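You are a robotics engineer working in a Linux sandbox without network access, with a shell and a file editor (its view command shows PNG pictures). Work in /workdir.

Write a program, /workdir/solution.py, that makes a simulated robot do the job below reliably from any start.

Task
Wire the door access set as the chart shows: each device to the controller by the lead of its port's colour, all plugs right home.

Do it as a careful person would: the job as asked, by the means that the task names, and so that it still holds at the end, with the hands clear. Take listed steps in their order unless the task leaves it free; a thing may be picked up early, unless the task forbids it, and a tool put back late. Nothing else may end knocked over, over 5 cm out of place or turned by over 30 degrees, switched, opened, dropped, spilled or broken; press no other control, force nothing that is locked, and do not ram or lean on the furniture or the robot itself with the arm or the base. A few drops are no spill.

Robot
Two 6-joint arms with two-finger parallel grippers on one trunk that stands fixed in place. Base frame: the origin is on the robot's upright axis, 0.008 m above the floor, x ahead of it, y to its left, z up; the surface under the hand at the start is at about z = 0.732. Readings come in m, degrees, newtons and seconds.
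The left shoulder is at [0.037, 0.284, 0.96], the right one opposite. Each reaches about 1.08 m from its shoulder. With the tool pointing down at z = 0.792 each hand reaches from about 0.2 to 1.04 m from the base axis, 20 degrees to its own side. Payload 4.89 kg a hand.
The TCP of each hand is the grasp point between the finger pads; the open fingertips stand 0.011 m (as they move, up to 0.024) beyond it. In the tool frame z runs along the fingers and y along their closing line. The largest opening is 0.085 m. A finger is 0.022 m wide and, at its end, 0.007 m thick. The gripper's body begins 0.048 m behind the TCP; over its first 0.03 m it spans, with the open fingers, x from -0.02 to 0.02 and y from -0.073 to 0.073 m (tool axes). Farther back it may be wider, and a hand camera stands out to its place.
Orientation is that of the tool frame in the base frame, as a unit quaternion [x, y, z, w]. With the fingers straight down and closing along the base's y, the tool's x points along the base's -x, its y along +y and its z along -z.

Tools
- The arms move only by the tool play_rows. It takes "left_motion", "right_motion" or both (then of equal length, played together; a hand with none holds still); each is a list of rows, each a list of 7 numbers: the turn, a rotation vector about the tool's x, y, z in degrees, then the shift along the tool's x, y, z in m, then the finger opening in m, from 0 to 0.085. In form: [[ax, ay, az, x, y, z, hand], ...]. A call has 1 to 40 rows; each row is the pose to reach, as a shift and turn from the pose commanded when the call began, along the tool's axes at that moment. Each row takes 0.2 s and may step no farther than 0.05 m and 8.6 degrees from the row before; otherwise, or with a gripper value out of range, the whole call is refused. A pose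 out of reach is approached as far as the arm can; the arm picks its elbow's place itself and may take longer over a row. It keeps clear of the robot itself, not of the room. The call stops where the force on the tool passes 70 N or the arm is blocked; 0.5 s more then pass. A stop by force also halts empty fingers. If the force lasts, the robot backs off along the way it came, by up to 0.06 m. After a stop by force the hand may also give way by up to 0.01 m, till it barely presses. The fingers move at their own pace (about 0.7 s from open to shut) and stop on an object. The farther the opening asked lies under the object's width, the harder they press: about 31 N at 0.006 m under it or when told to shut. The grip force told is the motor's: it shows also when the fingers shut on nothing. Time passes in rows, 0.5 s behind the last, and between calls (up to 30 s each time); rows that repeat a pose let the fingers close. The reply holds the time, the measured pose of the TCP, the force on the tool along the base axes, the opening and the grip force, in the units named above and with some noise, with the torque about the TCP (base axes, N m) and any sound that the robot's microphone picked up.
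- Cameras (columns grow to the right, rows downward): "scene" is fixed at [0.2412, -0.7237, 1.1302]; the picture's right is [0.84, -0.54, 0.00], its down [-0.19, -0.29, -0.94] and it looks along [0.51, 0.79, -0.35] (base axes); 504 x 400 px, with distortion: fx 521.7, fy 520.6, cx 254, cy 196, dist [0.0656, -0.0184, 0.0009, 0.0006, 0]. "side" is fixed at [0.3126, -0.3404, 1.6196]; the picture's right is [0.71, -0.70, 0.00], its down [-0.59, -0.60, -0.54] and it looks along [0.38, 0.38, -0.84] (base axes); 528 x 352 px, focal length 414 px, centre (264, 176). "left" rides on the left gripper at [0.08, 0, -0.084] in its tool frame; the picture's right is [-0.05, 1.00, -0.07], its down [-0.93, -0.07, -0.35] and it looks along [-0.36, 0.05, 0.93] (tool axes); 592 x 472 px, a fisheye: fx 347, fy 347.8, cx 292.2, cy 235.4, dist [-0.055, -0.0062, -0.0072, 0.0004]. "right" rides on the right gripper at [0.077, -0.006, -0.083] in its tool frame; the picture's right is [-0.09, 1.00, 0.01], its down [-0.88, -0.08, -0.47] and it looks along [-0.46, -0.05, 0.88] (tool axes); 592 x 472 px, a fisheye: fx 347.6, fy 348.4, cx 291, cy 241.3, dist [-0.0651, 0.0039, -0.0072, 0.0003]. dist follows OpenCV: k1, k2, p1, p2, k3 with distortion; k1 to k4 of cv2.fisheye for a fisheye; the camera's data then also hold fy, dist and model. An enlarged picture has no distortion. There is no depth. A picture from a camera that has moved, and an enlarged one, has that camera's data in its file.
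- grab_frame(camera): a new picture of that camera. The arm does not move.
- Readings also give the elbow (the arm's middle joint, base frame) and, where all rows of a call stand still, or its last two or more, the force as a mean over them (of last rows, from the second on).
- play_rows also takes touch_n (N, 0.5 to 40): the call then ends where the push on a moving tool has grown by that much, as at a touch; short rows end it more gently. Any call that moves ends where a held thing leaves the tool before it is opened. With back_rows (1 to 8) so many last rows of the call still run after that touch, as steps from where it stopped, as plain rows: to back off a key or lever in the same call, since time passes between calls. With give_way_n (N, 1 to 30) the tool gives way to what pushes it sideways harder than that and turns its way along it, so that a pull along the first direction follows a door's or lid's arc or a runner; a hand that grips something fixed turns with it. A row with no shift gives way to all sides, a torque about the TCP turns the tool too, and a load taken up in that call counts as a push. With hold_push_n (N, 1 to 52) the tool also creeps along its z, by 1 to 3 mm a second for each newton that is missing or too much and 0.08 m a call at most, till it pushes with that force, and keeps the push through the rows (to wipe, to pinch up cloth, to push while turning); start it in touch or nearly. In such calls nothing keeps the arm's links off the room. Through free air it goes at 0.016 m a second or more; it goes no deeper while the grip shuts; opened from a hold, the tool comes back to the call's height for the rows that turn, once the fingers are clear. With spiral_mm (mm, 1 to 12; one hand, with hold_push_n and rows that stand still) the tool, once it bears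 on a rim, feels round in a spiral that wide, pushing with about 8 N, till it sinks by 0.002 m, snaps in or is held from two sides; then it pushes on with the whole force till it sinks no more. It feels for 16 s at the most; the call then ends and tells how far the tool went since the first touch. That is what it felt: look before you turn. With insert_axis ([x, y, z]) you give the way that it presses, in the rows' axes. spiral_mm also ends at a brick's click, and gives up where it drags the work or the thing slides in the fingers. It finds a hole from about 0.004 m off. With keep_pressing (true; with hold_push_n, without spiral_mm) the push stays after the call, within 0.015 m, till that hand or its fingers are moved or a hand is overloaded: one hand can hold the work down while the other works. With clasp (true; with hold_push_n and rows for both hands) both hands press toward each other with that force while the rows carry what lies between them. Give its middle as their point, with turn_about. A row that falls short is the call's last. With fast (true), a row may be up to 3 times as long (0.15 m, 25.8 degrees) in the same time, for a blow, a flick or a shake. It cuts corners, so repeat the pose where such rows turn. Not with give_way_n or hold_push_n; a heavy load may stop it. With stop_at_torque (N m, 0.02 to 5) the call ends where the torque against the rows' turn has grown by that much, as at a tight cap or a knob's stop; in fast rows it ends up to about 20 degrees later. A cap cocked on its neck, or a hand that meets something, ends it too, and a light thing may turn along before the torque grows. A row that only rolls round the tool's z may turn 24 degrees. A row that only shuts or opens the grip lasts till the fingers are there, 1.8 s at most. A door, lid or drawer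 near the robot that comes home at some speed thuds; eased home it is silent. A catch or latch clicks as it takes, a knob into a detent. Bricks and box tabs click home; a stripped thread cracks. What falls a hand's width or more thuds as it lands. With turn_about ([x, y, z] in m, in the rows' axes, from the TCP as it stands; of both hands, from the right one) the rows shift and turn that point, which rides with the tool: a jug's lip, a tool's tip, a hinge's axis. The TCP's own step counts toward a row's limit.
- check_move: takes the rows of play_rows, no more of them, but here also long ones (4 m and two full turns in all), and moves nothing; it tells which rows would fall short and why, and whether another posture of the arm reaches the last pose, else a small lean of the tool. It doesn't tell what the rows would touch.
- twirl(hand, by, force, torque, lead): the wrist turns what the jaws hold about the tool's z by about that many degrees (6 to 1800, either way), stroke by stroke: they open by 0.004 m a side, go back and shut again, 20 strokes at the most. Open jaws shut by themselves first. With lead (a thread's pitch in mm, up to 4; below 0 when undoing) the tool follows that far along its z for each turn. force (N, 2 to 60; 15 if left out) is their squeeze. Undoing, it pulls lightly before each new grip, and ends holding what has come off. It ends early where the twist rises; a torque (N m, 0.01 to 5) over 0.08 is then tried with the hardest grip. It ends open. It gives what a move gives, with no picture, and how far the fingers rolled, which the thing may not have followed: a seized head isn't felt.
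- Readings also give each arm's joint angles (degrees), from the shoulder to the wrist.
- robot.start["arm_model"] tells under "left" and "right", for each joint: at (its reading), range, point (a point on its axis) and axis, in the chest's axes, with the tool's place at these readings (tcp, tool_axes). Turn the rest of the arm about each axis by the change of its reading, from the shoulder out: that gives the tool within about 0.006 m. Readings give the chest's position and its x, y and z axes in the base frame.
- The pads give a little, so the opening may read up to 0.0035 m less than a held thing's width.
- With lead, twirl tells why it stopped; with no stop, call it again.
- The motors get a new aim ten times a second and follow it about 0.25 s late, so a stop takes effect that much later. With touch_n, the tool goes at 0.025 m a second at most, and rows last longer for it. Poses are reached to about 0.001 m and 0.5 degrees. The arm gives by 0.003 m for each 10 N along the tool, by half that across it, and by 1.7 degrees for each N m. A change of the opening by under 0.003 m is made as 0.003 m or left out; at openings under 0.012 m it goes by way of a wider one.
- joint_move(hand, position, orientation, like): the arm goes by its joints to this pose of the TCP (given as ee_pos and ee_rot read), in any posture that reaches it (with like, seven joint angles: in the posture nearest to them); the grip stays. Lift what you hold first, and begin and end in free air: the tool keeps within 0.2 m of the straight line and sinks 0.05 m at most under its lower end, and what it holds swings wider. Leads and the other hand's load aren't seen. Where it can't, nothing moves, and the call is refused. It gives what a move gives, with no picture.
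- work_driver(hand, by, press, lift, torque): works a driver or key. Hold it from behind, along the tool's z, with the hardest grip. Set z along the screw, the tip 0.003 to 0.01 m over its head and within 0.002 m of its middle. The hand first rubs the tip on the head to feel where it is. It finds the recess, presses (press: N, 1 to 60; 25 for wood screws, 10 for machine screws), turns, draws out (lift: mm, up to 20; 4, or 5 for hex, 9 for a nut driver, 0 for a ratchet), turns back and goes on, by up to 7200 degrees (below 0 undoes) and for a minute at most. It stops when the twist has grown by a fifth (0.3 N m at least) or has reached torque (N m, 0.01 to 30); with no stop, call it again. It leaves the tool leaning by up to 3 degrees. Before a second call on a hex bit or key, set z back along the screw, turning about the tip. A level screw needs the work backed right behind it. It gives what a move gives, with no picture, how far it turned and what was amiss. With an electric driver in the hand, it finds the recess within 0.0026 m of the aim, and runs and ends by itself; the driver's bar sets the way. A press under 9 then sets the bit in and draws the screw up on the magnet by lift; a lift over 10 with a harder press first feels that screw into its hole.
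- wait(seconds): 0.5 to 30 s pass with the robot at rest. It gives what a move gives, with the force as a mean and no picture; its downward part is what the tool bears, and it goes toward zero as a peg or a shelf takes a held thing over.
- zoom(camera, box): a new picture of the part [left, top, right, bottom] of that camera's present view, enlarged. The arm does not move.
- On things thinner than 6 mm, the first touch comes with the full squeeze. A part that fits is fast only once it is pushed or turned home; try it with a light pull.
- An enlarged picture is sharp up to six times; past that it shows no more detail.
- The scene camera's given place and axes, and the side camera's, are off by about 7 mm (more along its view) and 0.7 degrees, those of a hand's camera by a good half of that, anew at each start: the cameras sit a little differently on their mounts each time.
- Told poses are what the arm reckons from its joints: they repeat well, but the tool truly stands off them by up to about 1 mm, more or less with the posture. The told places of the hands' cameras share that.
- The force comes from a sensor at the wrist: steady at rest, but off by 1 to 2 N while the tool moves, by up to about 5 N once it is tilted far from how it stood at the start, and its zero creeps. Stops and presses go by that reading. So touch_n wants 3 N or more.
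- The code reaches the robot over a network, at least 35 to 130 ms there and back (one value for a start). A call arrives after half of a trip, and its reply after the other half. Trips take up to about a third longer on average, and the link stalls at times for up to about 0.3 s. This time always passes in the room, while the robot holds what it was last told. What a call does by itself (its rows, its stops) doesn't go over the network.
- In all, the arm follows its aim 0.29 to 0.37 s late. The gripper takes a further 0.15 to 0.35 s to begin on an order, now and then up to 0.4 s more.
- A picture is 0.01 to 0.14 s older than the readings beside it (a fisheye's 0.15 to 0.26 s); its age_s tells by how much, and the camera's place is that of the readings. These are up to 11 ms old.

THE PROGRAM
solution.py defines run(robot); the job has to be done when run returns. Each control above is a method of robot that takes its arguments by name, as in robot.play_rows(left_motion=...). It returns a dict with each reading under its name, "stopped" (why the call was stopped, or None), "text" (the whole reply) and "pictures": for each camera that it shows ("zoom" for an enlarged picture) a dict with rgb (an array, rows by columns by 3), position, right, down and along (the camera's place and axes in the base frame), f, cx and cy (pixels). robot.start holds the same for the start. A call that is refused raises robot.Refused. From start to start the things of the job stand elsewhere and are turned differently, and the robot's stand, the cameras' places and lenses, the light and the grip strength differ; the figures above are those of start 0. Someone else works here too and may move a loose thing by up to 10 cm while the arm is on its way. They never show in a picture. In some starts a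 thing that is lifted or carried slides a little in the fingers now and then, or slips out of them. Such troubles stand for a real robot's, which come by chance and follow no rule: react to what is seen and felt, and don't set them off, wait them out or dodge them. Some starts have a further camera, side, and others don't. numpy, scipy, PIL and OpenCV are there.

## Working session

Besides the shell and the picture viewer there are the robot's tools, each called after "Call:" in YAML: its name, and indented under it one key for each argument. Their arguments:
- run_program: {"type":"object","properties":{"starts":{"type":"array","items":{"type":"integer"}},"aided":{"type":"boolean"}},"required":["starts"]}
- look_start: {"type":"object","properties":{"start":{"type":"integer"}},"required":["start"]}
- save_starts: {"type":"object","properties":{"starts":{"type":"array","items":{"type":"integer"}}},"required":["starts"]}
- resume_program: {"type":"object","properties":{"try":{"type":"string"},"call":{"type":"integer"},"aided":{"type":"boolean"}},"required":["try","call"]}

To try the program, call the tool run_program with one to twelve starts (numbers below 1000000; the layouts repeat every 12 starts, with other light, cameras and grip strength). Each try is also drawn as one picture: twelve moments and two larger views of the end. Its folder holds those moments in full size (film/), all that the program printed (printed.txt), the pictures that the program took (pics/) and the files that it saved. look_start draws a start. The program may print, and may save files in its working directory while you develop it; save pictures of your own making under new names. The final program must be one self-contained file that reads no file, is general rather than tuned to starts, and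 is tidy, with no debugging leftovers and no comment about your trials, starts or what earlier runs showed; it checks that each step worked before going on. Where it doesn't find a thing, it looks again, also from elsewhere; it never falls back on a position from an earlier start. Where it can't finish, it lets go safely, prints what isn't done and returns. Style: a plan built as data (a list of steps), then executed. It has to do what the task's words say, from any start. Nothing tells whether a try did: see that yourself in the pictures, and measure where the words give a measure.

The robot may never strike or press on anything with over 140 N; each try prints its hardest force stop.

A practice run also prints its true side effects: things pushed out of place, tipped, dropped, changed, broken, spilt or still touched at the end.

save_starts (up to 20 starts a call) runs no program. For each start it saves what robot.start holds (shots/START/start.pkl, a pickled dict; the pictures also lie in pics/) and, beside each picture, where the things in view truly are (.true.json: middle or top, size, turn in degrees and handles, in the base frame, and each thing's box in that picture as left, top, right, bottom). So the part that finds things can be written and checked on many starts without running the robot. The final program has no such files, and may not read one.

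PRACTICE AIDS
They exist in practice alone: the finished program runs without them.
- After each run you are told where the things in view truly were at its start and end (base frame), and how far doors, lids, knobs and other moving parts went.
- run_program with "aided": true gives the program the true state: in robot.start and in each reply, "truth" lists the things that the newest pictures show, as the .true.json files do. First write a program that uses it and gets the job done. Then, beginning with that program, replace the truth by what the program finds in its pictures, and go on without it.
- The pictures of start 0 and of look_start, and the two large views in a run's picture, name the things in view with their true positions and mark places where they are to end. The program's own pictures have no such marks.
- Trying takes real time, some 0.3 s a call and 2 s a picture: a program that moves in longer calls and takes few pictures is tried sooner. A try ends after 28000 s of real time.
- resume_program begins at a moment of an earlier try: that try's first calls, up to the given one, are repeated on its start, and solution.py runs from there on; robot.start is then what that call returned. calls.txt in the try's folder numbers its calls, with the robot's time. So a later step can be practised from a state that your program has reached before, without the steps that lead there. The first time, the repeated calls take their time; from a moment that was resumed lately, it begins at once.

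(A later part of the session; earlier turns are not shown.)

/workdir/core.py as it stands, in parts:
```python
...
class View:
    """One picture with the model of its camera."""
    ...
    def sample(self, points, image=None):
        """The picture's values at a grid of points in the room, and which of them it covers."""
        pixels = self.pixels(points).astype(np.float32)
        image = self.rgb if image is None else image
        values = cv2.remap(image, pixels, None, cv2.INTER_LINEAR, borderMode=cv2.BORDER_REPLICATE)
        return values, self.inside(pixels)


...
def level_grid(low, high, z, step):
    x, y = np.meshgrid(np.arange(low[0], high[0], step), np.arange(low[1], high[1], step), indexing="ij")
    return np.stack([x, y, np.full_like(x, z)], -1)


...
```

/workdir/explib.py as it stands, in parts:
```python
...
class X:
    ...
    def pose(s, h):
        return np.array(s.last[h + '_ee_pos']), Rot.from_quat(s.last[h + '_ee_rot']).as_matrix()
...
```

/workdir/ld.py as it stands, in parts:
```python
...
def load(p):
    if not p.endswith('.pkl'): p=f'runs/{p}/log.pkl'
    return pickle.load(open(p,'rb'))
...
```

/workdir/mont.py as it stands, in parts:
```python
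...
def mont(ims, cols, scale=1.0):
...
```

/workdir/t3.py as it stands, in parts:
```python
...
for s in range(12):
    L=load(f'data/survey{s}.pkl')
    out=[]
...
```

```bash
cd /workdir && cat build.sh dbg.py ld.py pv.py mont.py e1.py e3.py e4.py k0.py
```

```text
cat src/[a-y]_*.py > core.py

# ---- development only
import pickle as _pickle, time as _time
LOG = []
class Spy:
    def __init__(s, robot):
        s._r = robot; s.start = robot.start; s.Refused = robot.Refused
        LOG.append(('start', {}, s._pack(robot.start)))
    def _pack(s, r):
        r = dict(r)
        r['pictures'] = {k: dict(p, rgb=cv2.imencode('.png', p['rgb'])[1]) for k, p in r.get('pictures', {}).items()}
        return r
    def __getattr__(s, name):
        f = getattr(s._r, name)
        def call(**kw):
            r = f(**kw)
            LOG.append((name, kw, s._pack(r)))
            s.last = r
            return r
        return call
def note(tag, **kw):
    LOG.append(('note', dict(kw, tag=tag), {}))
def save_log():
    _pickle.dump(LOG, open('log.pkl', 'wb'))
import pickle,cv2,numpy as np
np.set_printoptions(precision=2,suppress=True,linewidth=200)
def load(p):
    if not p.endswith('.pkl'): p=f'runs/{p}/log.pkl'
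    return pickle.load(open(p,'rb'))
def pic(e,cam=None):
    P=e[2]['pictures']; p=P[cam] if cam else next(iter(P.values()))
    return dict(p,rgb=cv2.imdecode(p['rgb'],cv2.IMREAD_COLOR))
import sys
from ld import *
from mont import mont
L=load(sys.argv[1]); I=[i for i,e in enumerate(L) if e[0] in('zoom','grab_frame')]
sel=eval(sys.argv[2]); ims=[]
for k in sel:
    im=pic(L[I[k]])['rgb'][::-1,::-1,::-1].copy(); im=np.uint8(255*(im/255.)**0.8); cv2.putText(im,str(k),(5,25),0,0.9,(255,255,255),2); ims.append(im)
cv2.imwrite('v/a.png',mont(ims,int(sys.argv[3]),float(sys.argv[4])))
import cv2, numpy as np, sys
def mont(ims, cols, scale=1.0):
    h=max(i.shape[0] for i in ims); w=max(i.shape[1] for i in ims)
    rows=(len(ims)+cols-1)//cols
    out=np.zeros((rows*h,cols*w,3),np.uint8)
    for k,i in enumerate(ims):
        if i.ndim==2: i=cv2.cvtColor(i,cv2.COLOR_GRAY2BGR)
        out[k//cols*h:k//cols*h+i.shape[0],k%cols*w:k%cols*w+i.shape[1]]=i
    if scale!=1: out=cv2.resize(out,None,fx=scale,fy=scale,interpolation=cv2.INTER_AREA if scale<1 else cv2.INTER_CUBIC)
    return out
if __name__=='__main__':
    out=sys.argv[1]; cols=int(sys.argv[2]); sc=float(sys.argv[3])
    cv2.imwrite(out,mont([cv2.imread(f) for f in sys.argv[4:]],cols,sc))
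def survey(arms):
    S = []
    for h in HANDS:
        arms[h].go(Pose(np.array([0.62, 0.42 * SIDE[h], 1.0]), tool_axes(0, 0.3)))
    for h in HANDS:
        a = arms[h]
        for y, z in ((0.28, 0.9), (0.16, 0.93), (0.04, 0.9)):
            a.go(Pose(np.array([0.74, y * SIDE[h], z]), tool_axes(0, 0.6)))
            c = np.array([0.88, y * SIDE[h], 0.775])
            v = a.look_at(c, 0.17)
            S += spot_frames(v, Pose(c, np.eye(3)))
        a.go(Pose(np.array([0.62, 0.42 * SIDE[h], 1.0]), tool_axes(0, 0.3)))
    ports = ports_from(S)
    M = []
    for h in HANDS:
        a = arms[h]; sg = SIDE[h]
        order = list(range(10)) if h == 'left' else list(range(9, -1, -1))
        for idx, yaw, lean, dist, roll in ((0.5, 0, 0.45, 0.2, 0), (0.5, 0.5, 0.6, 0.2, 0), (1, -0.5, 0.6, 0.22, 0), (1, 0, 0.2, 0.24, 0), (1.5, 0, 0.5, 0.22, 0.4), (1.5, 0, 0.5, 0.22, -0.4), (1.5, 0, 0.8, 0.27, 0), (3, 0, 0.45, 0.2, 0), (5, 0, 0.45, 0.2, 0)):
            c = (ports[order[int(np.floor(idx))]].pose.at + ports[order[int(np.ceil(idx))]].pose.at) / 2
            P = a.viewpoint(c, yaw_of(ports[0].pose.axes[:, 0]) + yaw * sg, lean, dist, 0.35, roll)
            a.go(P, rest=1)
            note('aim', err=(a.pose.at - P.at) * 1000, spare=a.spare_reach(P), z=P.at[2])
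            v = a.look_at(c, 0.085)
            for i, p in enumerate(ports):
                if v.inside(v.pixels(p.pose.at), 20):
                    px = frame_corners(v, p.pose, 0.014)
                    if px is not None: M.append((v, i, px))
        a.go(Pose(np.array([0.62, 0.42 * SIDE[h], 1.0]), tool_axes(0, 0.3)))
    t = _time.time()
    ports, fixes, scale, mis = adjust(ports, M)
    print(len(M), 'scale %.4f mis %.3f t %.1f' % (scale, mis * 1000, _time.time() - t), {h: np.round(f * 1000, 1).tolist() for h, f in fixes.items()})
    for h in HANDS: arms[h].fix = fixes[h]
    note('ports', ports=[(p.colour, p.on_controller, p.pose.at, p.pose.axes) for p in ports], fixes=fixes, scale=scale, wob=adjust.wobbles, seen=[i for _, i, _ in M])
    return ports
def extra(a):
    return [l for l in a.reply['text'].split('\n') if not l.startswith(('left_', 'right_', 'chest', 'clock', 'left joints', 'right joints'))]
def show(tag, a, ref):
    d = ref.into(a.pose.at) * 1000
    print(tag, 't', a.reply['clock'], np.round(d, 1), 'F', np.round(a.force @ ref.axes, 1), 'T', a.reply[a.hand + '_wrist_torque'], 'w', a.width, a.reply[a.hand + '_grasp_force'], extra(a))
def eul(R): return np.round(Rotation.from_matrix(R).as_euler('ZYX', degrees=True), 1)
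pal = Palette()
def shot(v, col): return (v, np.float32(pal.masks(cv2.GaussianBlur(v.rgb, (0, 0), 1))[col]))
def pick(a, col, c, lean, table=0.732):
    c = np.array(c)
    a.go(a.viewpoint(c, 0, 0.15, 0.2, 0.1), width=0.04, rest=1)
    v = a.look_at(c, 0.05)
    g = level_grid(c - 0.06, c + 0.06, table + 0.007, 0.001)
    rgb, seen = v.sample(g)
    p = min(spot_plugs(pal.masks(rgb)[col] & seen, g, v.pose.at, col), key=lambda p: np.linalg.norm(p.pose.at - c))
    p = fit_plug([shot(v, col)], p, [.003, .003, .0005, .02, .02, .1], SCALE)
    yaw = yaw_of(p.pose.axes[:, 0]); R = tool_axes(yaw, lean)
    tip = np.r_[p.pose.at[:2], table + 0.0012 + 0.011 * np.sin(lean)]
    G = Pose(tip - 0.024 * R[:, 2], R); ref = Pose(G.at, heading(yaw))
    a.go(G.shifted([0, 0, 0.03]), width=0.028)
    a.go(G, step=0.005, touch_n=5); show('down', a, ref)
    v = a.look_at(p.pose.at, 0.028)
    q = fit_plug([shot(v, col)], p, [.002, .002, .002, .05, .05, .05], SCALE); print(' pre', np.round(p.pose.into(q.pose.at) * 1000, 2), eul(p.pose.axes.T @ q.pose.axes), q.quality)
    a.go(a.aim, width=0.0, rest=2); show('shut', a, ref)
    v = a.look_at(p.pose.at, 0.028)
    q = fit_plug([shot(v, col)], p, [.002, .002, .002, .05, .05, .05], SCALE); print(' shut', np.round(p.pose.into(q.pose.at) * 1000, 2), eul(p.pose.axes.T @ q.pose.axes), q.quality)
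    held = a.pose.inverse() * q.pose; print(' held', np.round(held.at * 1000, 1))
    a.go(G.shifted([0, 0, 0.05]), step=0.015); show('up', a, ref)
    return held
def inhand(a, col, held):
    p = Plug(col, a.pose * held)
    v = a.look_at(p.pose.at, 0.028)
    q = fit_plug([shot(v, col)], p, [.002, .002, .002, .05, .1, .05], SCALE); print(' inhand', np.round(p.pose.into(q.pose.at) * 1000, 2), eul(p.pose.axes.T @ q.pose.axes), round(q.quality, 2))
    return q
def run(robot):
    robot = Spy(robot)
    try:
        arms = {h: Arm(robot, h) for h in HANDS}
        for h in HANDS:
            arms[h].fix = np.array(FIX[h]); arms[h].go(Pose(np.array([0.62, 0.42 * SIDE[h], 1.0]), tool_axes(0, 0.3)))
        a = arms['left']
        for lean, w in ((0, 0.028), (0.44, 0.028), (0.44, 0.014)):
            P = Pose(np.array([0.72, 0.36, 0.77]), tool_axes(0, lean)); ref = Pose(np.array([0.72, 0.36, 0.732]), np.eye(3))
            a.go(P, width=w); a.go(P.shifted([0, 0, -0.025]), step=0.001, touch_n=4); show('touch', a, ref)
            a.read(robot.wait(seconds=0.5)); show('  wait', a, ref)
        a.go(P.shifted([0, 0, 0.05]))
        lean = 0.44
        for h, col, c, k, mode in (('left', 'blue', [0.794, 0.266, 0.739], 1, 'rows'), ('left', 'blue', [0.77, 0.19, 0.739], 3, 'spiral'), ('right', 'green', [0.695, -0.313, 0.739], 8, 'rows'), ('right', 'orange', [0.768, -0.161, 0.739], 6, 'spiral')):
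            a = arms[h]; port = PORTS[k].pose
            held = pick(a, col, c, lean)
            home = Pose(port.out([-0.015 * SCALE, 0, 0]), port.axes) * held.inverse()
            R = tool_axes(yaw_of(port.axes[:, 0]), lean); home = Pose(port.out([-0.015 * SCALE, 0, 0]) - R @ held.at, R)
            ref = Pose(home.at, port.axes); ax = port.axes[:, 0]
            a.go(home.shifted(-0.04 * ax + 0.02 * UP), home.shifted(-0.02 * ax), step=0.015, rest=2); show('front', a, ref)
            inhand(a, col, held)
            if mode == 'rows':
                for d in (-15, -12, -9, -6, -3, 0, 2, 4, 6):
                    a.go(home.shifted(d * 0.001 * ax), step=0.002, rest=2); show('  at %d' % d, a, ref)
                    if -a.force @ ax > 30: break
            else:
                a.go(home.shifted(-0.015 * ax))
                a.play([a.aim] * 5, hold_push_n=25, spiral_mm=3, insert_axis=(a.aim.axes.T @ ax).tolist()); show('spiral', a, ref)
            q = inhand(a, col, held); print(' in port', np.round(port.into(q.pose.at) * 1000, 2), eul(port.axes.T @ q.pose.axes))
            a.aim = a.pose
            a.go(a.aim, width=0.03, rest=2); show('open', a, ref)
            a.go(a.aim.shifted(0.05 * UP - 0.01 * ax), step=0.02)
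            a.go(a.viewpoint(port.at, 0, 0.15, 0.2, 0.1)); a.look_at(port.at, 0.04); a.look()
            a.go(Pose(np.array([0.7, 0.35 * SIDE[h], 0.95]), tool_axes(0, 0.3)))
    finally:
        save_log()
PORTS=[Port(c,Pose(np.array(a),np.array(R)),o) for c,o,a,R in [('red', False, [0.8599932086385488, 0.18634268731951106, 0.765820884108782], [[0.9994720668843798, 0.03248980636854811, 0.0], [-0.03248980636854811, 0.9994720668843798, 0.0], [0.0, 0.0, 1.0]]), ('blue', False, [0.8570554039088127, 0.09347211765627565, 0.765755105257785], [[0.9994720668843798, 0.03248980636854811, 0.0], [-0.03248980636854811, 0.9994720668843798, 0.0], [0.0, 0.0, 1.0]]), ('red', True, [0.8541955692238156, 0.005106542533306438, 0.7657028705093174], [[0.9994720668843798, 0.03248980636854811, 0.0], [-0.03248980636854811, 0.9994720668843798, 0.0], [0.0, 0.0, 1.0]]), ('blue', True, [0.8529369948134716, -0.03417013545445985, 0.765682813203457], [[0.9994720668843798, 0.03248980636854811, 0.0], [-0.03248980636854811, 0.9994720668843798, 0.0], [0.0, 0.0, 1.0]]), ('green', True, [0.8515616625380187, -0.07345142712876673, 0.7657733805331509], [[0.9994720668843798, 0.03248980636854811, 0.0], [-0.03248980636854811, 0.9994720668843798, 0.0], [0.0, 0.0, 1.0]]), ('yellow', True, [0.8502553711442482, -0.11271390814743087, 0.765798113476991], [[0.9994720668843798, 0.03248980636854811, 0.0], [-0.03248980636854811, 0.9994720668843798, 0.0], [0.0, 0.0, 1.0]]), ('orange', True, [0.8490071191726798, -0.15197499825287952, 0.7657501858786379], [[0.9994720668843798, 0.03248980636854811, 0.0], [-0.03248980636854811, 0.9994720668843798, 0.0], [0.0, 0.0, 1.0]]), ('yellow', False, [0.846524777569028, -0.23042799356390742, 0.7656030521951832], [[0.9994720668843798, 0.03248980636854811, 0.0], [-0.03248980636854811, 0.9994720668843798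, 0.0], [0.0, 0.0, 1.0]]), ('green', False, [0.844158452822103, -0.3053709303445492, 0.765624953149258], [[0.9994720668843798, 0.03248980636854811, 0.0], [-0.03248980636854811, 0.9994720668843798, 0.0], [0.0, 0.0, 1.0]]), ('orange', False, [0.8417402617575127, -0.3804106874577311, 0.7655849339429952], [[0.9994720668843798, 0.03248980636854811, 0.0], [-0.03248980636854811, 0.9994720668843798, 0.0], [0.0, 0.0, 1.0]])]]
FIX={'left': [0.0015912413428501742, -0.0059803909068373495, -0.0022375564541545767, 0.0005180310462254125, 0.003413446169153522, -0.0038911401493652697], 'right': [0.002097732718695057, 0.00041094438100864917, -0.0008660632208550264, 0.00863659646521869, 0.004872084951841032, -0.0022197416651419948]}
SCALE=0.9821547277528966
```

View /workdir/start0/pics/000_side.png

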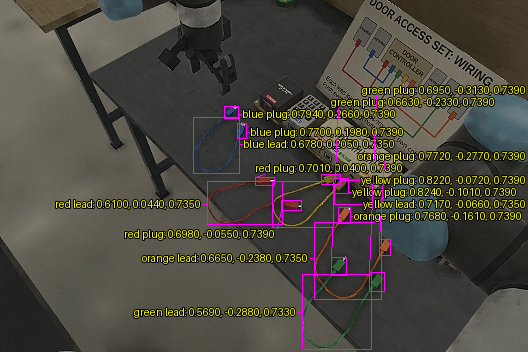

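```bash
cd /workdir && ls v shots/0 shots/0/pics runs/006_start0 && cat t6.py && python3 -c "
from ld import *
L=load('data/survey0.pkl')
for e in L: print(e['tag'], e['pic'].keys() if 0 else '', e['pic']['position'], e['pic']['f'])
"
```

```text
runs/006_start0:
calls.txt
film
film.png
log.pkl
pics
printed.txt
solution.py

shots/0:
pics
start.pkl

shots/0/pics:
000_left.json
000_left.png
000_left.true.json
000_right.json
000_right.png
000_right.true.json
000_scene.json
000_scene.png
000_scene.true.json
000_side.json
000_side.png
000_side.true.json

v:
a.png
b.png
c.png
from ld import *
import core,time
from core import *
pal=Palette()
rows=[];nv=0
for s in (0,8):
    L=load(f'data/cal{s}.pkl')
    n=[e[1] for e in L if e[1].get('tag')=='ports'][0]
    for i in [i for i,e in enumerate(L) if e[1].get('tag')=='plug']:
        t=L[i][1]['truth']; h=L[i+1][1]['camera']; col=t['name'].split()[0]; c=np.array(t['centre'])
        if t['tilt']!=90: continue
        v=View(pic(L[i+1]),h,n['fixes'][h]); c[2]={0:0.7388,8:0.7385}[s]
        m=np.float32(pal.masks(cv2.GaussianBlur(v.rgb,(0,0),1))[col])
        q=fit_plug([(v,m)],Plug(col,Pose(c,heading(np.radians(t['yaw']+90)))),[.003,.003,1e-6,1e-6,1e-6,.1],n['scale'])
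        pts,dirs,rays,_=outline_rays(v,m,q.pose,n['scale'],0.0006)
        pl,no=outward(v,q.pose,pts,dirs)
        r=(np.sum(no*rays,1)*np.linalg.norm(pl-v.pose.at,axis=1)/n['scale']-BODY_ROUNDING)*1000
        nl=no@q.pose.axes
        for d in np.unique(np.round(np.c_[dirs,nl],3),axis=0):
            k=np.all(abs(np.c_[dirs,nl]-d)<0.002,1)
            if k.sum()>4: rows.append((nv,abs(d[:3]).argmax(),d[3:],np.median(r[k])))
        nv+=1
# per view xy shift + per edge-direction piecewise-linear function of the angle
K=9;A=np.zeros((len(rows),2*nv+K*3));b=np.array([r[3] for r in rows])
for i,(v,ax,nl,r) in enumerate(rows):
    A[i,2*v:2*v+2]=nl[:2]; o=np.delete(abs(nl),ax); a=np.arctan2(o[1],o[0])/(np.pi/2)*(K-1)
    A[i,2*nv+ax*K:2*nv+ax*K+K]=np.clip(1-abs(np.arange(K)-a),0,None)
x=least_squares(lambda x:np.r_[A@x-b,0.05*x],np.zeros(A.shape[1]),loss='soft_l1',f_scale=0.05).x
print(x[2*nv:].reshape(3,K));print(A[:,2*nv:].sum(0).reshape(3,K));print(np.median(abs(A@x-b)))
top  [0.68 0.19 1.04] 347.0
topz  [0.68 0.19 1.04] 274.6
top  [ 0.68 -0.2   1.04] 347.6
topz  [ 0.68 -0.2   1.04] 270.3
front  [0.63 0.17 0.92] 347.0
frontz  [0.63 0.17 0.92] 348.7
front  [ 0.63 -0.18  0.92] 347.6
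frontz  [ 0.63 -0.18  0.92] 347.5
```

```bash
cd /workdir && sh build.sh && cat > t7.py <<'E'
from ld import *
from core import *
from mont import mont
import sys
ims=[]
for s in eval(sys.argv[1]):
    L=load(f'data/survey{s}.pkl')
    tr=[t for e in L for t in e['rd']['truth'] if 'plug' in t['name']]
    z=np.median([t['centre'][2] for t in tr])
    g=level_grid((0.53,-0.5),(0.96,0.52),z,0.0013)
    out=np.zeros(g.shape,np.uint8)
    for e in L:
        if e['tag']=='top':
            v=View(e['pic']); rgb,seen=v.sample(g)
            m=seen&((g[...,1]>0)==(v.pose.at[1]>0)); out[m]=rgb[m]
    im=np.uint8(255*(out[::-1,::-1,::-1]/255.)**0.7).copy(); cv2.putText(im,str(s),(5,25),0,0.9,(255,255,255),2); ims.append(im)
cv2.imwrite('v/a.png',mont(ims,2))
E
python3 t7.py "range(6)" && cp v/a.png v/b.png && python3 t7.py "range(6,12)"
```

```text
(no output)
```

View /workdir/v/b.png

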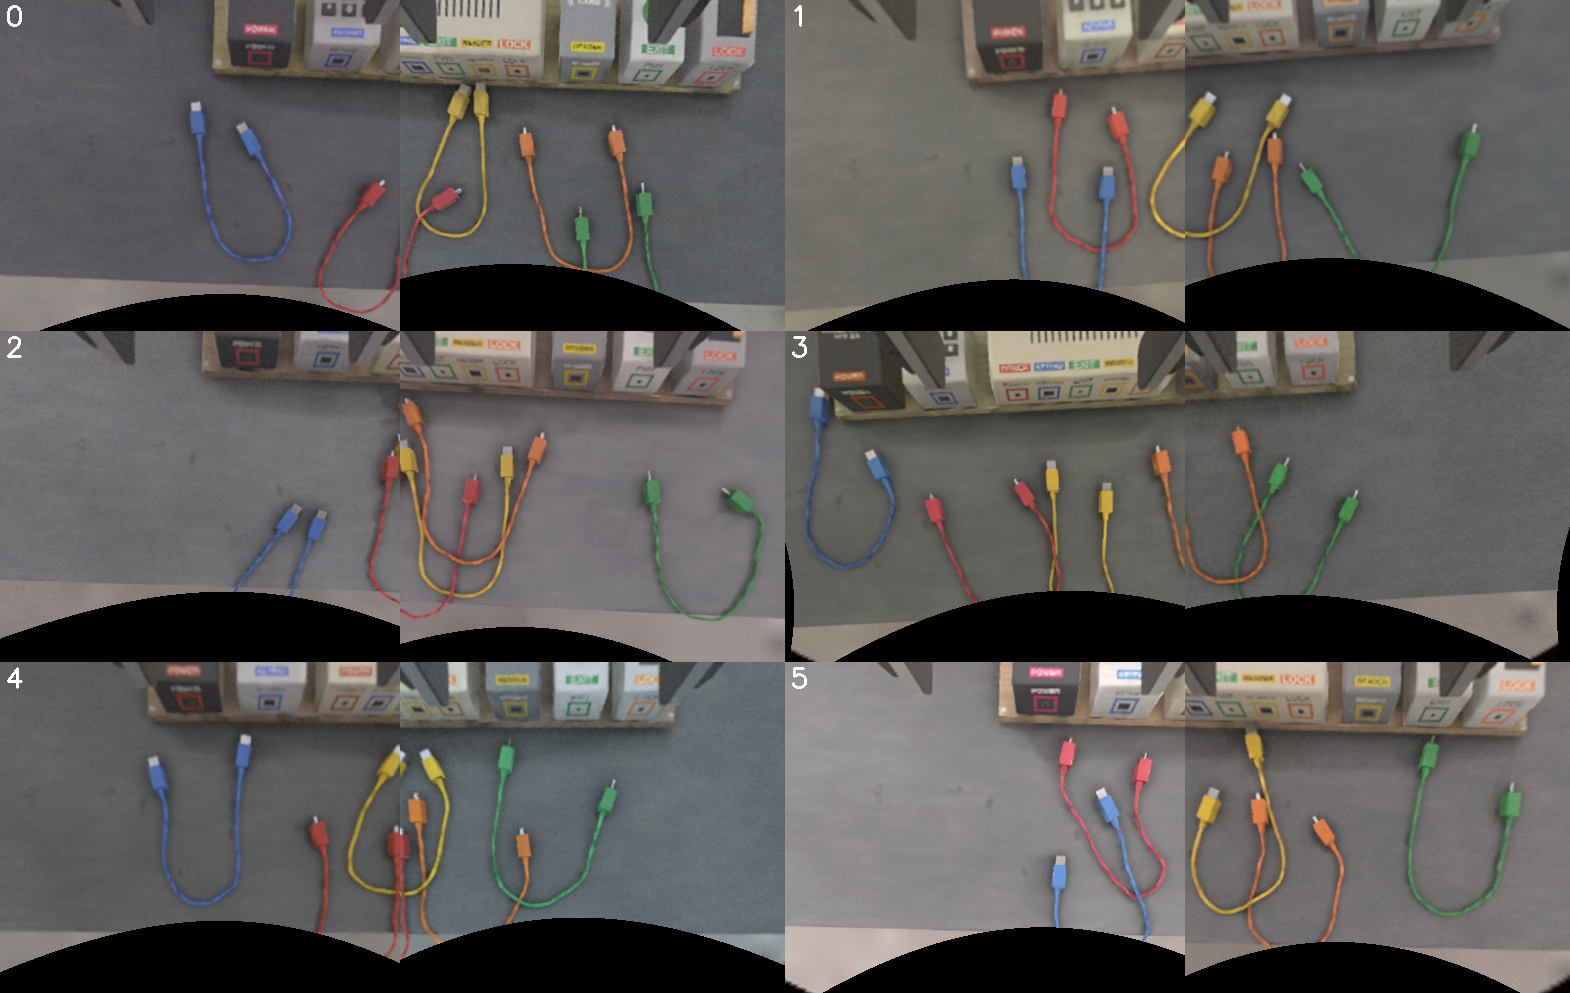

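View /workdir/v/a.png

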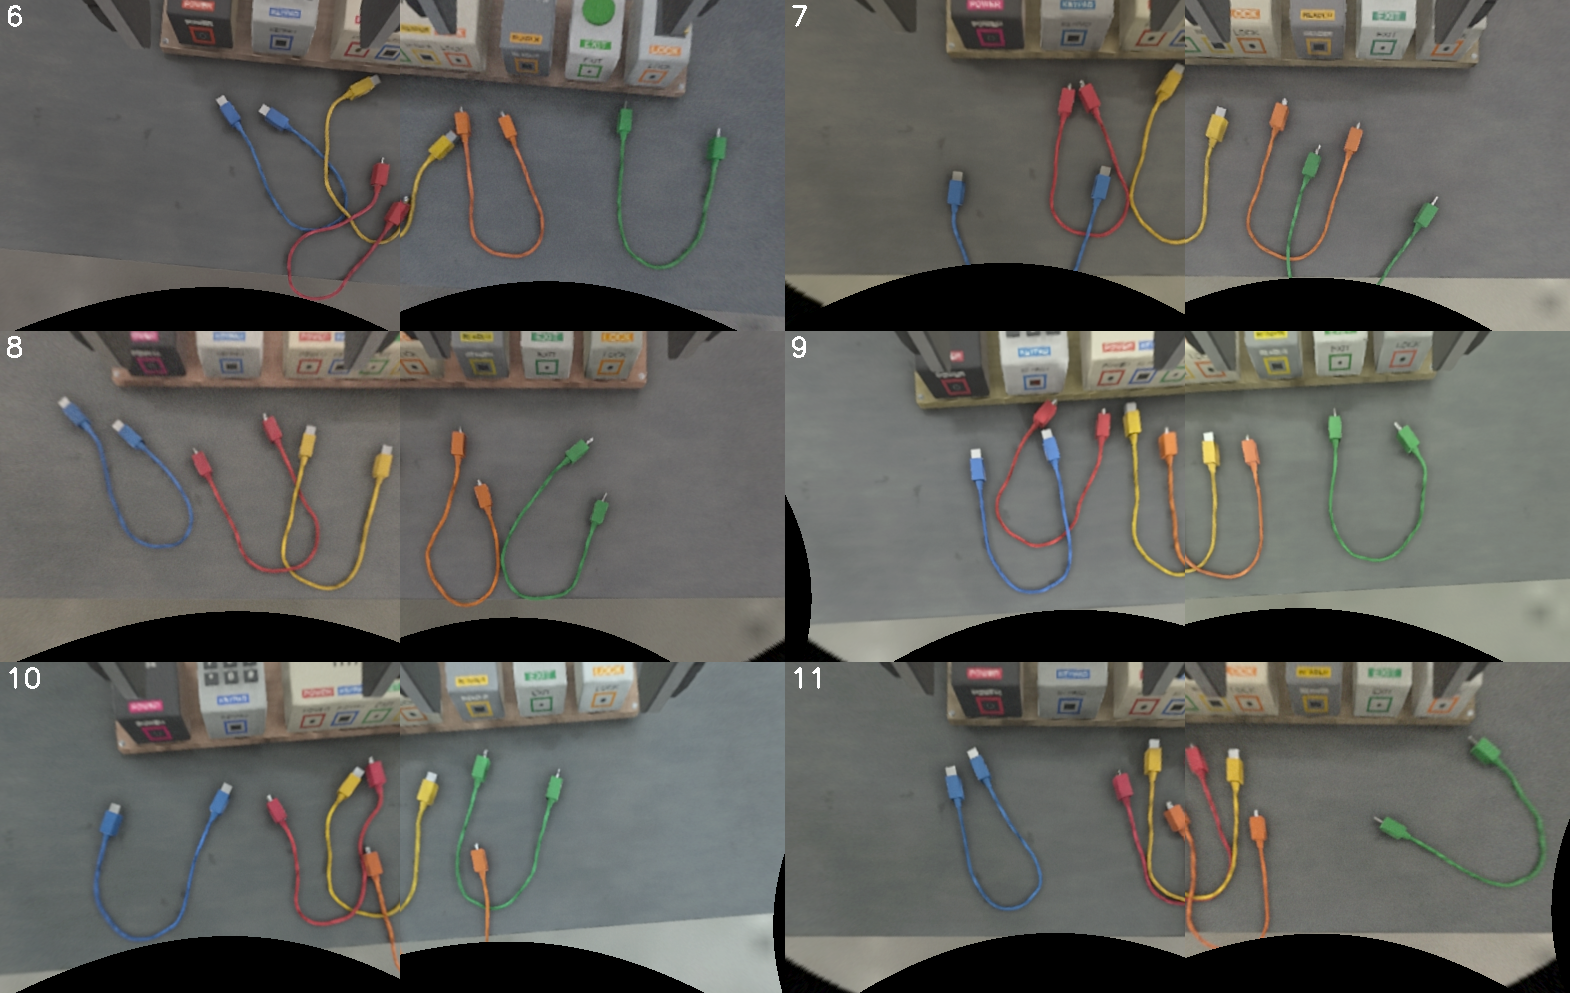

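```bash
cd /workdir && python3 pv.py data/ins0.pkl "[1,2,3,4,15,16,17,18,22,23,24,25]" 4 0.7 && cat t5.py
```

```text
from ld import *
import core,time
from core import *
pal=Palette()
D=[]
for s in (0,8):
    L=load(f'data/cal{s}.pkl')
    n=[e[1] for e in L if e[1].get('tag')=='ports'][0]
    I=[i for i,e in enumerate(L) if e[1].get('tag')=='plug']
    for i,j in zip(I[::2],I[1::2]):
        t=L[i][1]['truth']; h=L[i+1][1]['camera']; col=t['name'].split()[0]; c=np.array(t['centre'])
        V=[View(pic(L[k+1]),h,n['fixes'][h]) for k in (i,j)]
        t0=time.time()
        g=level_grid(c-0.06,c+0.06,n['ports'][0][2][2]-0.0265,0.001)
        rgb,seen=V[0].sample(g)
        P=spot_plugs(pal.masks(rgb)[col]&seen,g,V[0].pose.at,col)
        p=min(P,key=lambda p:np.linalg.norm(p.pose.at-c)); t1=time.time()
        shots=[(v,np.float32(pal.masks(cv2.GaussianBlur(v.rgb,(0,0),1))[col])) for v in V]
        q=fit_plug(shots,p,[.003,.003,.003,.2,.1,.1],n['scale'])
        e=Rotation.from_matrix(q.pose.axes).as_euler('ZYX',degrees=True); e[0]-=t['yaw']+90
        print(s,h[0],col,len(P),'%.2f %.2f'%(p.quality,q.quality),(q.pose.out([(TIP_LENGTH[col]-BOOT_LENGTH)/2,0,0])-c)*1000,e,'z %.4f'%q.pose.at[2],'%.2f %.2f'%(t1-t0,time.time()-t1))
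        D.append((s,shots,q,n['scale']))
for s0 in (0,8):
    DD=[d for d in D if d[0]==s0]
    E=[[(v,*outline_rays(v,m,q.pose,sc,0.0006)) for v,m in shots] for s,shots,q,sc in DD]
    def res(x):
        out=[]
        for k,((s,shots,q,sc),ee) in enumerate(zip(DD,E)):
            pose=q.pose.nudged(x[4+6*k:10+6*k]*0.001)
            for v,pts,dirs,rays,_ in ee:
                r=BODY_ROUNDING+x[3]*.001
                pl,no=outward(v,pose,pts/(BODY_HALF-BODY_ROUNDING)*(BODY_HALF+x[:3]*.001-r),dirs)
                out.append((np.sum(no*rays,1)*np.linalg.norm(pl-v.pose.at,axis=1)-r*sc)*1000)
        return np.concatenate(out)
    r=least_squares(res,np.zeros(4+6*len(DD)),loss='cauchy',f_scale=0.1)
    print(BODY_HALF*1000+r.x[:3],BODY_ROUNDING*1000+r.x[3],np.median(abs(r.fun)))
```

View /workdir/v/a.png

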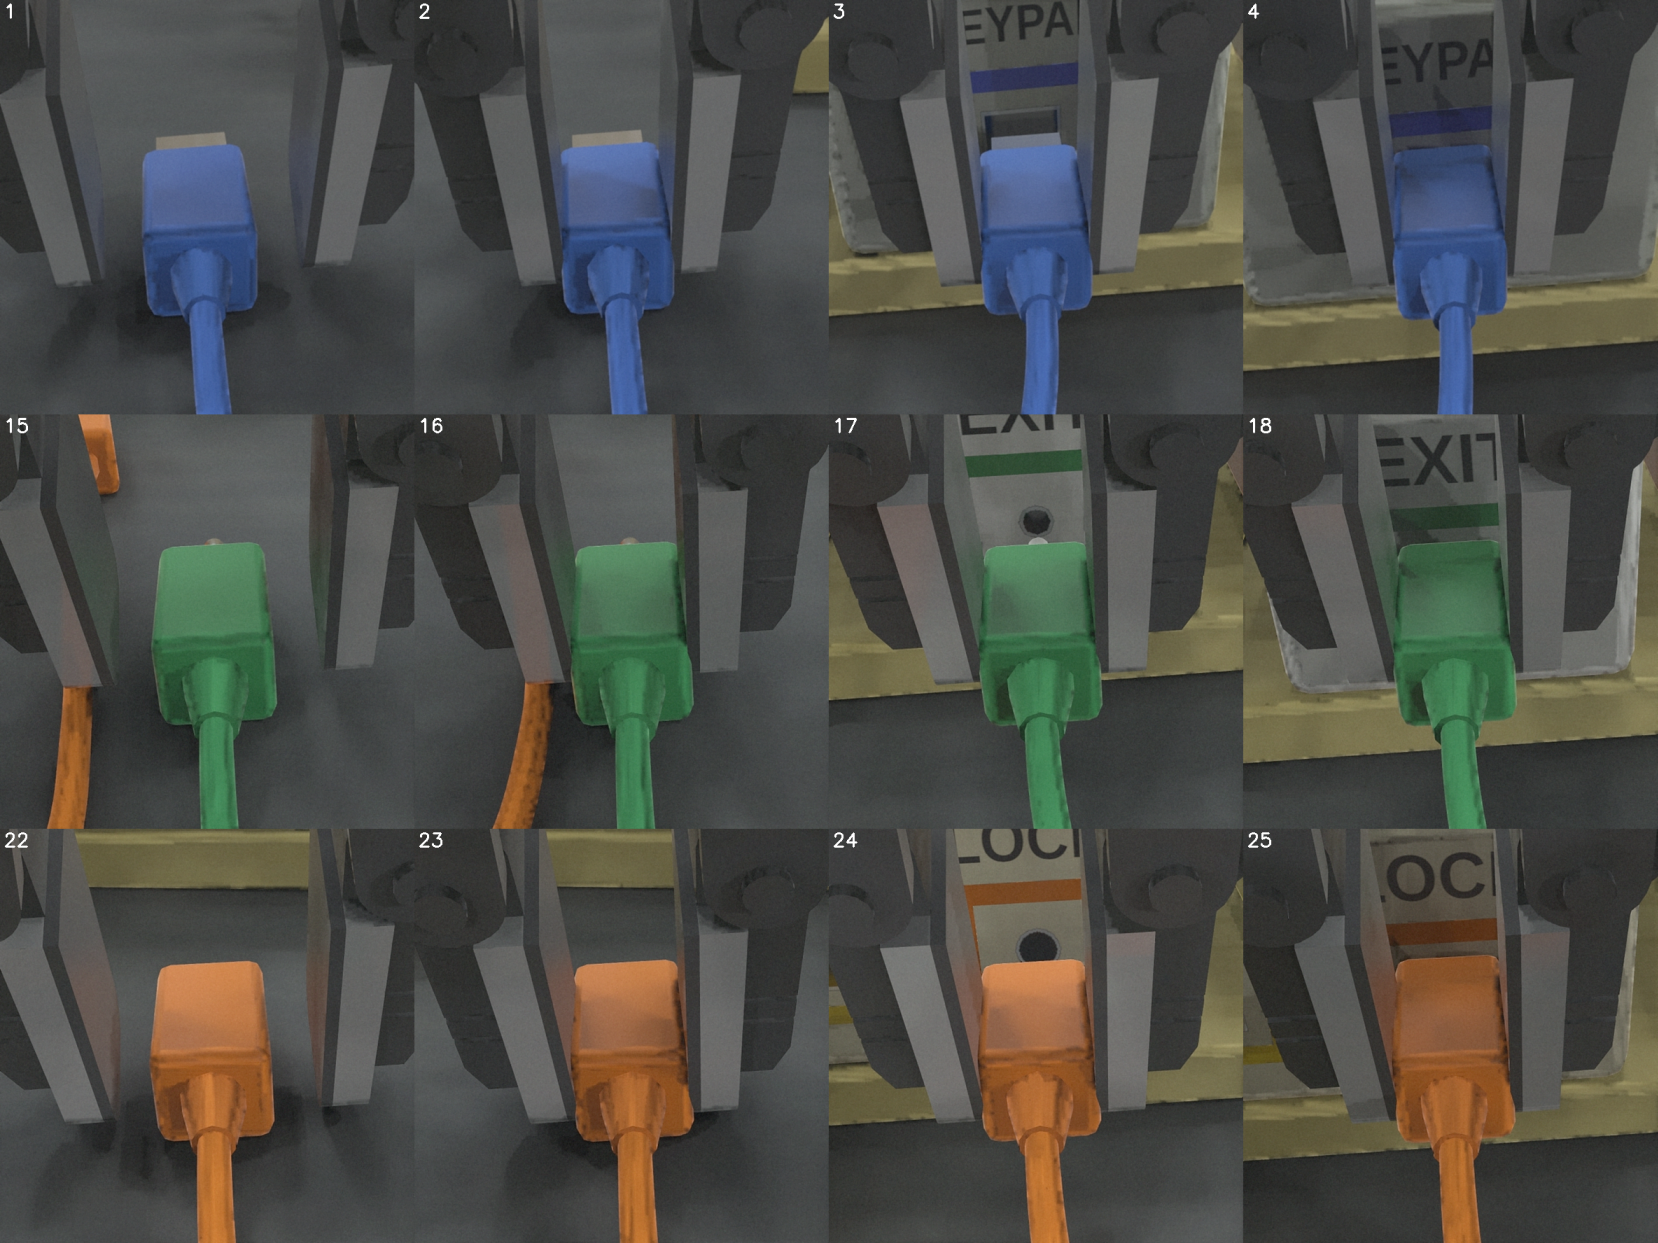

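```bash
cd /workdir && cut -c1-230 runs/006_start0/printed.txt | sed -n 7,75p
```

```text
down t 30.9 [0.1 0.1 0.6] F [-1.2  1.1  1.2] T [-0.11, -0.09, -0.06] w 0.0284 0.1 []
 pre [ 0.31  0.26 -0.12] [-0.   0.4 -0.7] 0.8043478260869565
shut t 32.8 [-0.   0.1  0.6] F [-0.8  0.7  1.7] T [-0.07, -0.02, -0.04] w 0.0156 30.6 []
 shut [-0.48  0.8   0.58] [3.4 0.9 0.8] 0.4782608695652174
 held [-0.   0.9 22.9]
up t 34.6 [ 0.2  0.1 50.5] F [-0.9  0.5 -0.1] T [-0.03, -0.1, -0.06] w 0.0156 30.6 []
front t 38.6 [-20.2  -0.    0.2] F [-1.3  1.2  0.5] T [-0.14, -0.13, -0.08] w 0.0156 31.1 []
 inhand [-0.27 -1.07 -0.1 ] [-5.1  0.3 -1.2] 0.63
  at -15 t 40.5 [-14.8   0.1   0.5] F [-1.4  0.1  0. ] T [0.01, -0.16, -0.01] w 0.0156 30.9 []
  at -12 t 42.1 [-11.9   0.    0.5] F [-3.2  1.9  1.2] T [0.04, -0.13, 0.05] w 0.0156 30.3 []
  at -9 t 43.6 [-10.    0.3   0.5] F [-6.5  4.2  3.7] T [-0.04, -0.16, 0.05] w 0.0156 30.5 []
  at -6 t 45.2 [-7.   0.4  0.7] F [-6.9  4.4  1.6] T [-0.16, -0.08, -0.04] w 0.0156 30.8 []
  at -3 t 46.8 [-5.5  0.2  0.9] F [-12.3   4.    3.8] T [0.0, -0.03, 0.05] w 0.0156 30.8 []
  at 0 t 48.3 [-2.7  0.2  0.7] F [-11.7   5.3   3.5] T [-0.04, -0.08, 0.04] w 0.0156 30.1 []
  at 2 t 49.9 [-1.   0.3  0.6] F [-11.6   3.7   3.1] T [0.02, -0.12, 0.06] w 0.0156 31.1 ['heard: snap']
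  at 4 t 51.6 [-0.7  0.3  0.7] F [-19.5   6.5   4.5] T [0.03, -0.03, -0.02] w 0.0156 31.0 []
  at 6 t 53.6 [0.9 0.5 0.3] F [-35.1   8.9   6.7] T [0.21, 0.43, 0.0] w 0.0156 30.9 []
 inhand [ 0.49 -0.02 -0.67] [ 0.3 -1.8  0.5] 0.7
 in port [-13.69   0.46  -0.59] [ 3.8 -0.   2.5]
open t 56.8 [0.9 0.5 0.4] F [-1.6  0.   0.9] T [0.02, -0.16, -0.02] w 0.0297 0.0 []
down t 69.5 [-0.2 -0.8  0.8] F [-0.1 -1.   1.8] T [-0.03, 0.19, 0.08] w 0.0275 0.1 []
 pre [-0.22 -0.12 -0.45] [-0.2  0.6 -0.1] 0.5869565217391305
shut t 71.4 [-0.2 -0.8  0.7] F [-0.5 -0.7  1.1] T [0.03, 0.14, 0.05] w 0.0161 30.6 []
 shut [ 1.01 -0.06 -1.03] [ 1.   0.  -0.1] 0.6739130434782609
 held [-1.1  0.8 24.8]
up t 73.2 [-0.1  0.5 49.7] F [ 0.3 -0.8  0. ] T [-0.01, 0.16, 0.04] w 0.0161 30.7 []
front t 77.5 [-19.4   0.5  -0.8] F [-0.9  0.3  0.2] T [0.01, -0.1, -0.02] w 0.0161 30.8 []
 inhand [-0.38 -0.27  0.36] [0.5 0.1 0.1] 0.62
spiral t 83.7 [ 2.7 -0.  -0. ] F [-3.2  0.4  1.4] T [0.02, -0.1, -0.02] w 0.0156 30.5 ['the left tool went since the first touch: [0.0071, -0.0006, 0.0009]', 'heard: snap', 'stopped in row 5 (left hand): it sank and bears again, o
 inhand [ 0.04 -0.67  0.58] [ 0.3 -1.4  0.6] 0.62
 in port [-13.31  -0.29  -0.13] [1.7 1.5 1.2]
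open t 85.9 [ 2.7 -0.  -0. ] F [-1.3  0.5  0.6] T [-0.04, -0.12, -0.04] w 0.0297 0.1 []
down t 98.2 [-0.5 -0.5  2.3] F [-1.  -0.2  1.8] T [0.02, -0.15, 0.02] w 0.0275 0.3 ["stopped in row 7 (right hand): the force on the tool changed by as much as was asked; the commanded pose now lies on the row's line, as far along
 pre [ 1.13 -0.07 -0.74] [-0.1 -0.8 -1.1] 0.9347826086956522
shut t 100.2 [-0.6 -0.3  2.8] F [-0.9  0.4  2.7] T [0.02, -0.16, 0.01] w 0.0156 30.9 []
 shut [-0.68 -0.57  0.23] [-0.9  0.5 -1.3] 0.4891304347826087
 held [ 0.6 -0.2 25.2]
up t 101.9 [-0.3  0.6 49.1] F [-0.7 -0.3 -0.8] T [0.03, -0.17, 0.02] w 0.0156 31.2 []
front t 104.9 [-20.    0.3  -0.8] F [-0.9 -0.2 -0.1] T [0.0, -0.17, 0.02] w 0.0156 30.6 []
 inhand [ 0.65 -0.45 -0.21] [ 0.2 -0.7  0.6] 0.68
  at -15 t 106.8 [-15.1  -0.3  -0.6] F [-1.  -0.2 -0.4] T [0.0, -0.21, 0.03] w 0.0156 30.5 []
  at -12 t 108.3 [-12.5   0.1   0. ] F [-3.2  0.7  0.5] T [0.02, -0.27, 0.06] w 0.0156 30.6 []
  at -9 t 109.9 [-10.8   0.2   0.1] F [-6.6  0.2  2.6] T [0.03, -0.18, 0.06] w 0.0156 31.0 []
  at -6 t 111.5 [-8.   0.2  0.1] F [-6.6  1.   2.9] T [-0.02, -0.24, 0.07] w 0.0156 30.4 []
  at -3 t 113.0 [-6.4  0.1  0.1] F [-11.5   0.1   3.8] T [0.07, -0.15, 0.08] w 0.0156 30.9 []
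  at 0 t 114.6 [-5.3  0.3  0.2] F [-16.9  -0.8   4.4] T [0.06, -0.06, 0.06] w 0.0156 31.0 []
  at 2 t 116.5 [-0.4 -0.1  0.2] F [-24.7  -0.4   5.3] T [0.0, 0.14, -0.03] w 0.0156 30.8 ['heard: snap']
  at 4 t 118.1 [-0.2  0.   0.2] F [-30.7  -1.8   6.2] T [-0.01, 0.24, -0.02] w 0.0156 30.8 []
 inhand [-1.49  0.22  1.39] [1.8 0.1 0.2] 0.65
 in port [-16.75   0.21   1.49] [ 0.7  1.8 -0.5]
open t 120.9 [-0.2 -0.1  0.2] F [-0.8 -0.3 -0.4] T [0.01, -0.17, 0.06] w 0.0297 0.1 []
down t 131.4 [-0.6  0.  -0.6] F [-0.7 -0.1  0.2] T [0.04, -0.14, 0.02] w 0.0275 0.1 []
 pre [ 0.43 -0.13 -0.25] [-0.   0.1 -0.7] 0.9239130434782609
shut t 133.5 [-0.7 -0.  -0.6] F [-0.9 -0.2  0.6] T [0.04, -0.15, 0.04] w 0.0156 31.4 []
 shut [ 0.96 -0.73 -0.57] [ 0.3 -0.5 -0.2] 0.8043478260869565
 held [-2.2 -0.6 23.6]
up t 135.2 [-1.1 -0.5 49.7] F [-0.9 -0.2 -0.5] T [0.04, -0.17, 0.0] w 0.0156 30.7 []
front t 137.2 [-20.7  -0.4   0. ] F [-1.1 -0.4 -0.1] T [0.03, -0.2, 0.03] w 0.0156 31.2 []
 inhand [ 2.84  0.28 -1.66] [ 0.5 -2.  -0.4] 0.76
spiral t 149.3 [ 2.6 -0.2  2.4] F [-2.6 -0.8  0.8] T [-0.01, -0.15, 0.02] w 0.0156 30.5 ['the right tool went since the first touch: [0.0091, -0.0006, 0.0025]', 'stopped in row 5 (right hand): it sank and bears again, or is held f
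 inhand [ 1.62  0.6  -0.66] [ 0.5 -3.9 -0.2] 0.64
 in port [-13.62   0.26   0.05] [0.4 3.5 0.3]
open t 151.3 [ 2.6 -0.2  2.4] F [-0.8 -0.3 -0.1] T [0.03, -0.15, 0.03] w 0.0297 0.0 []
```

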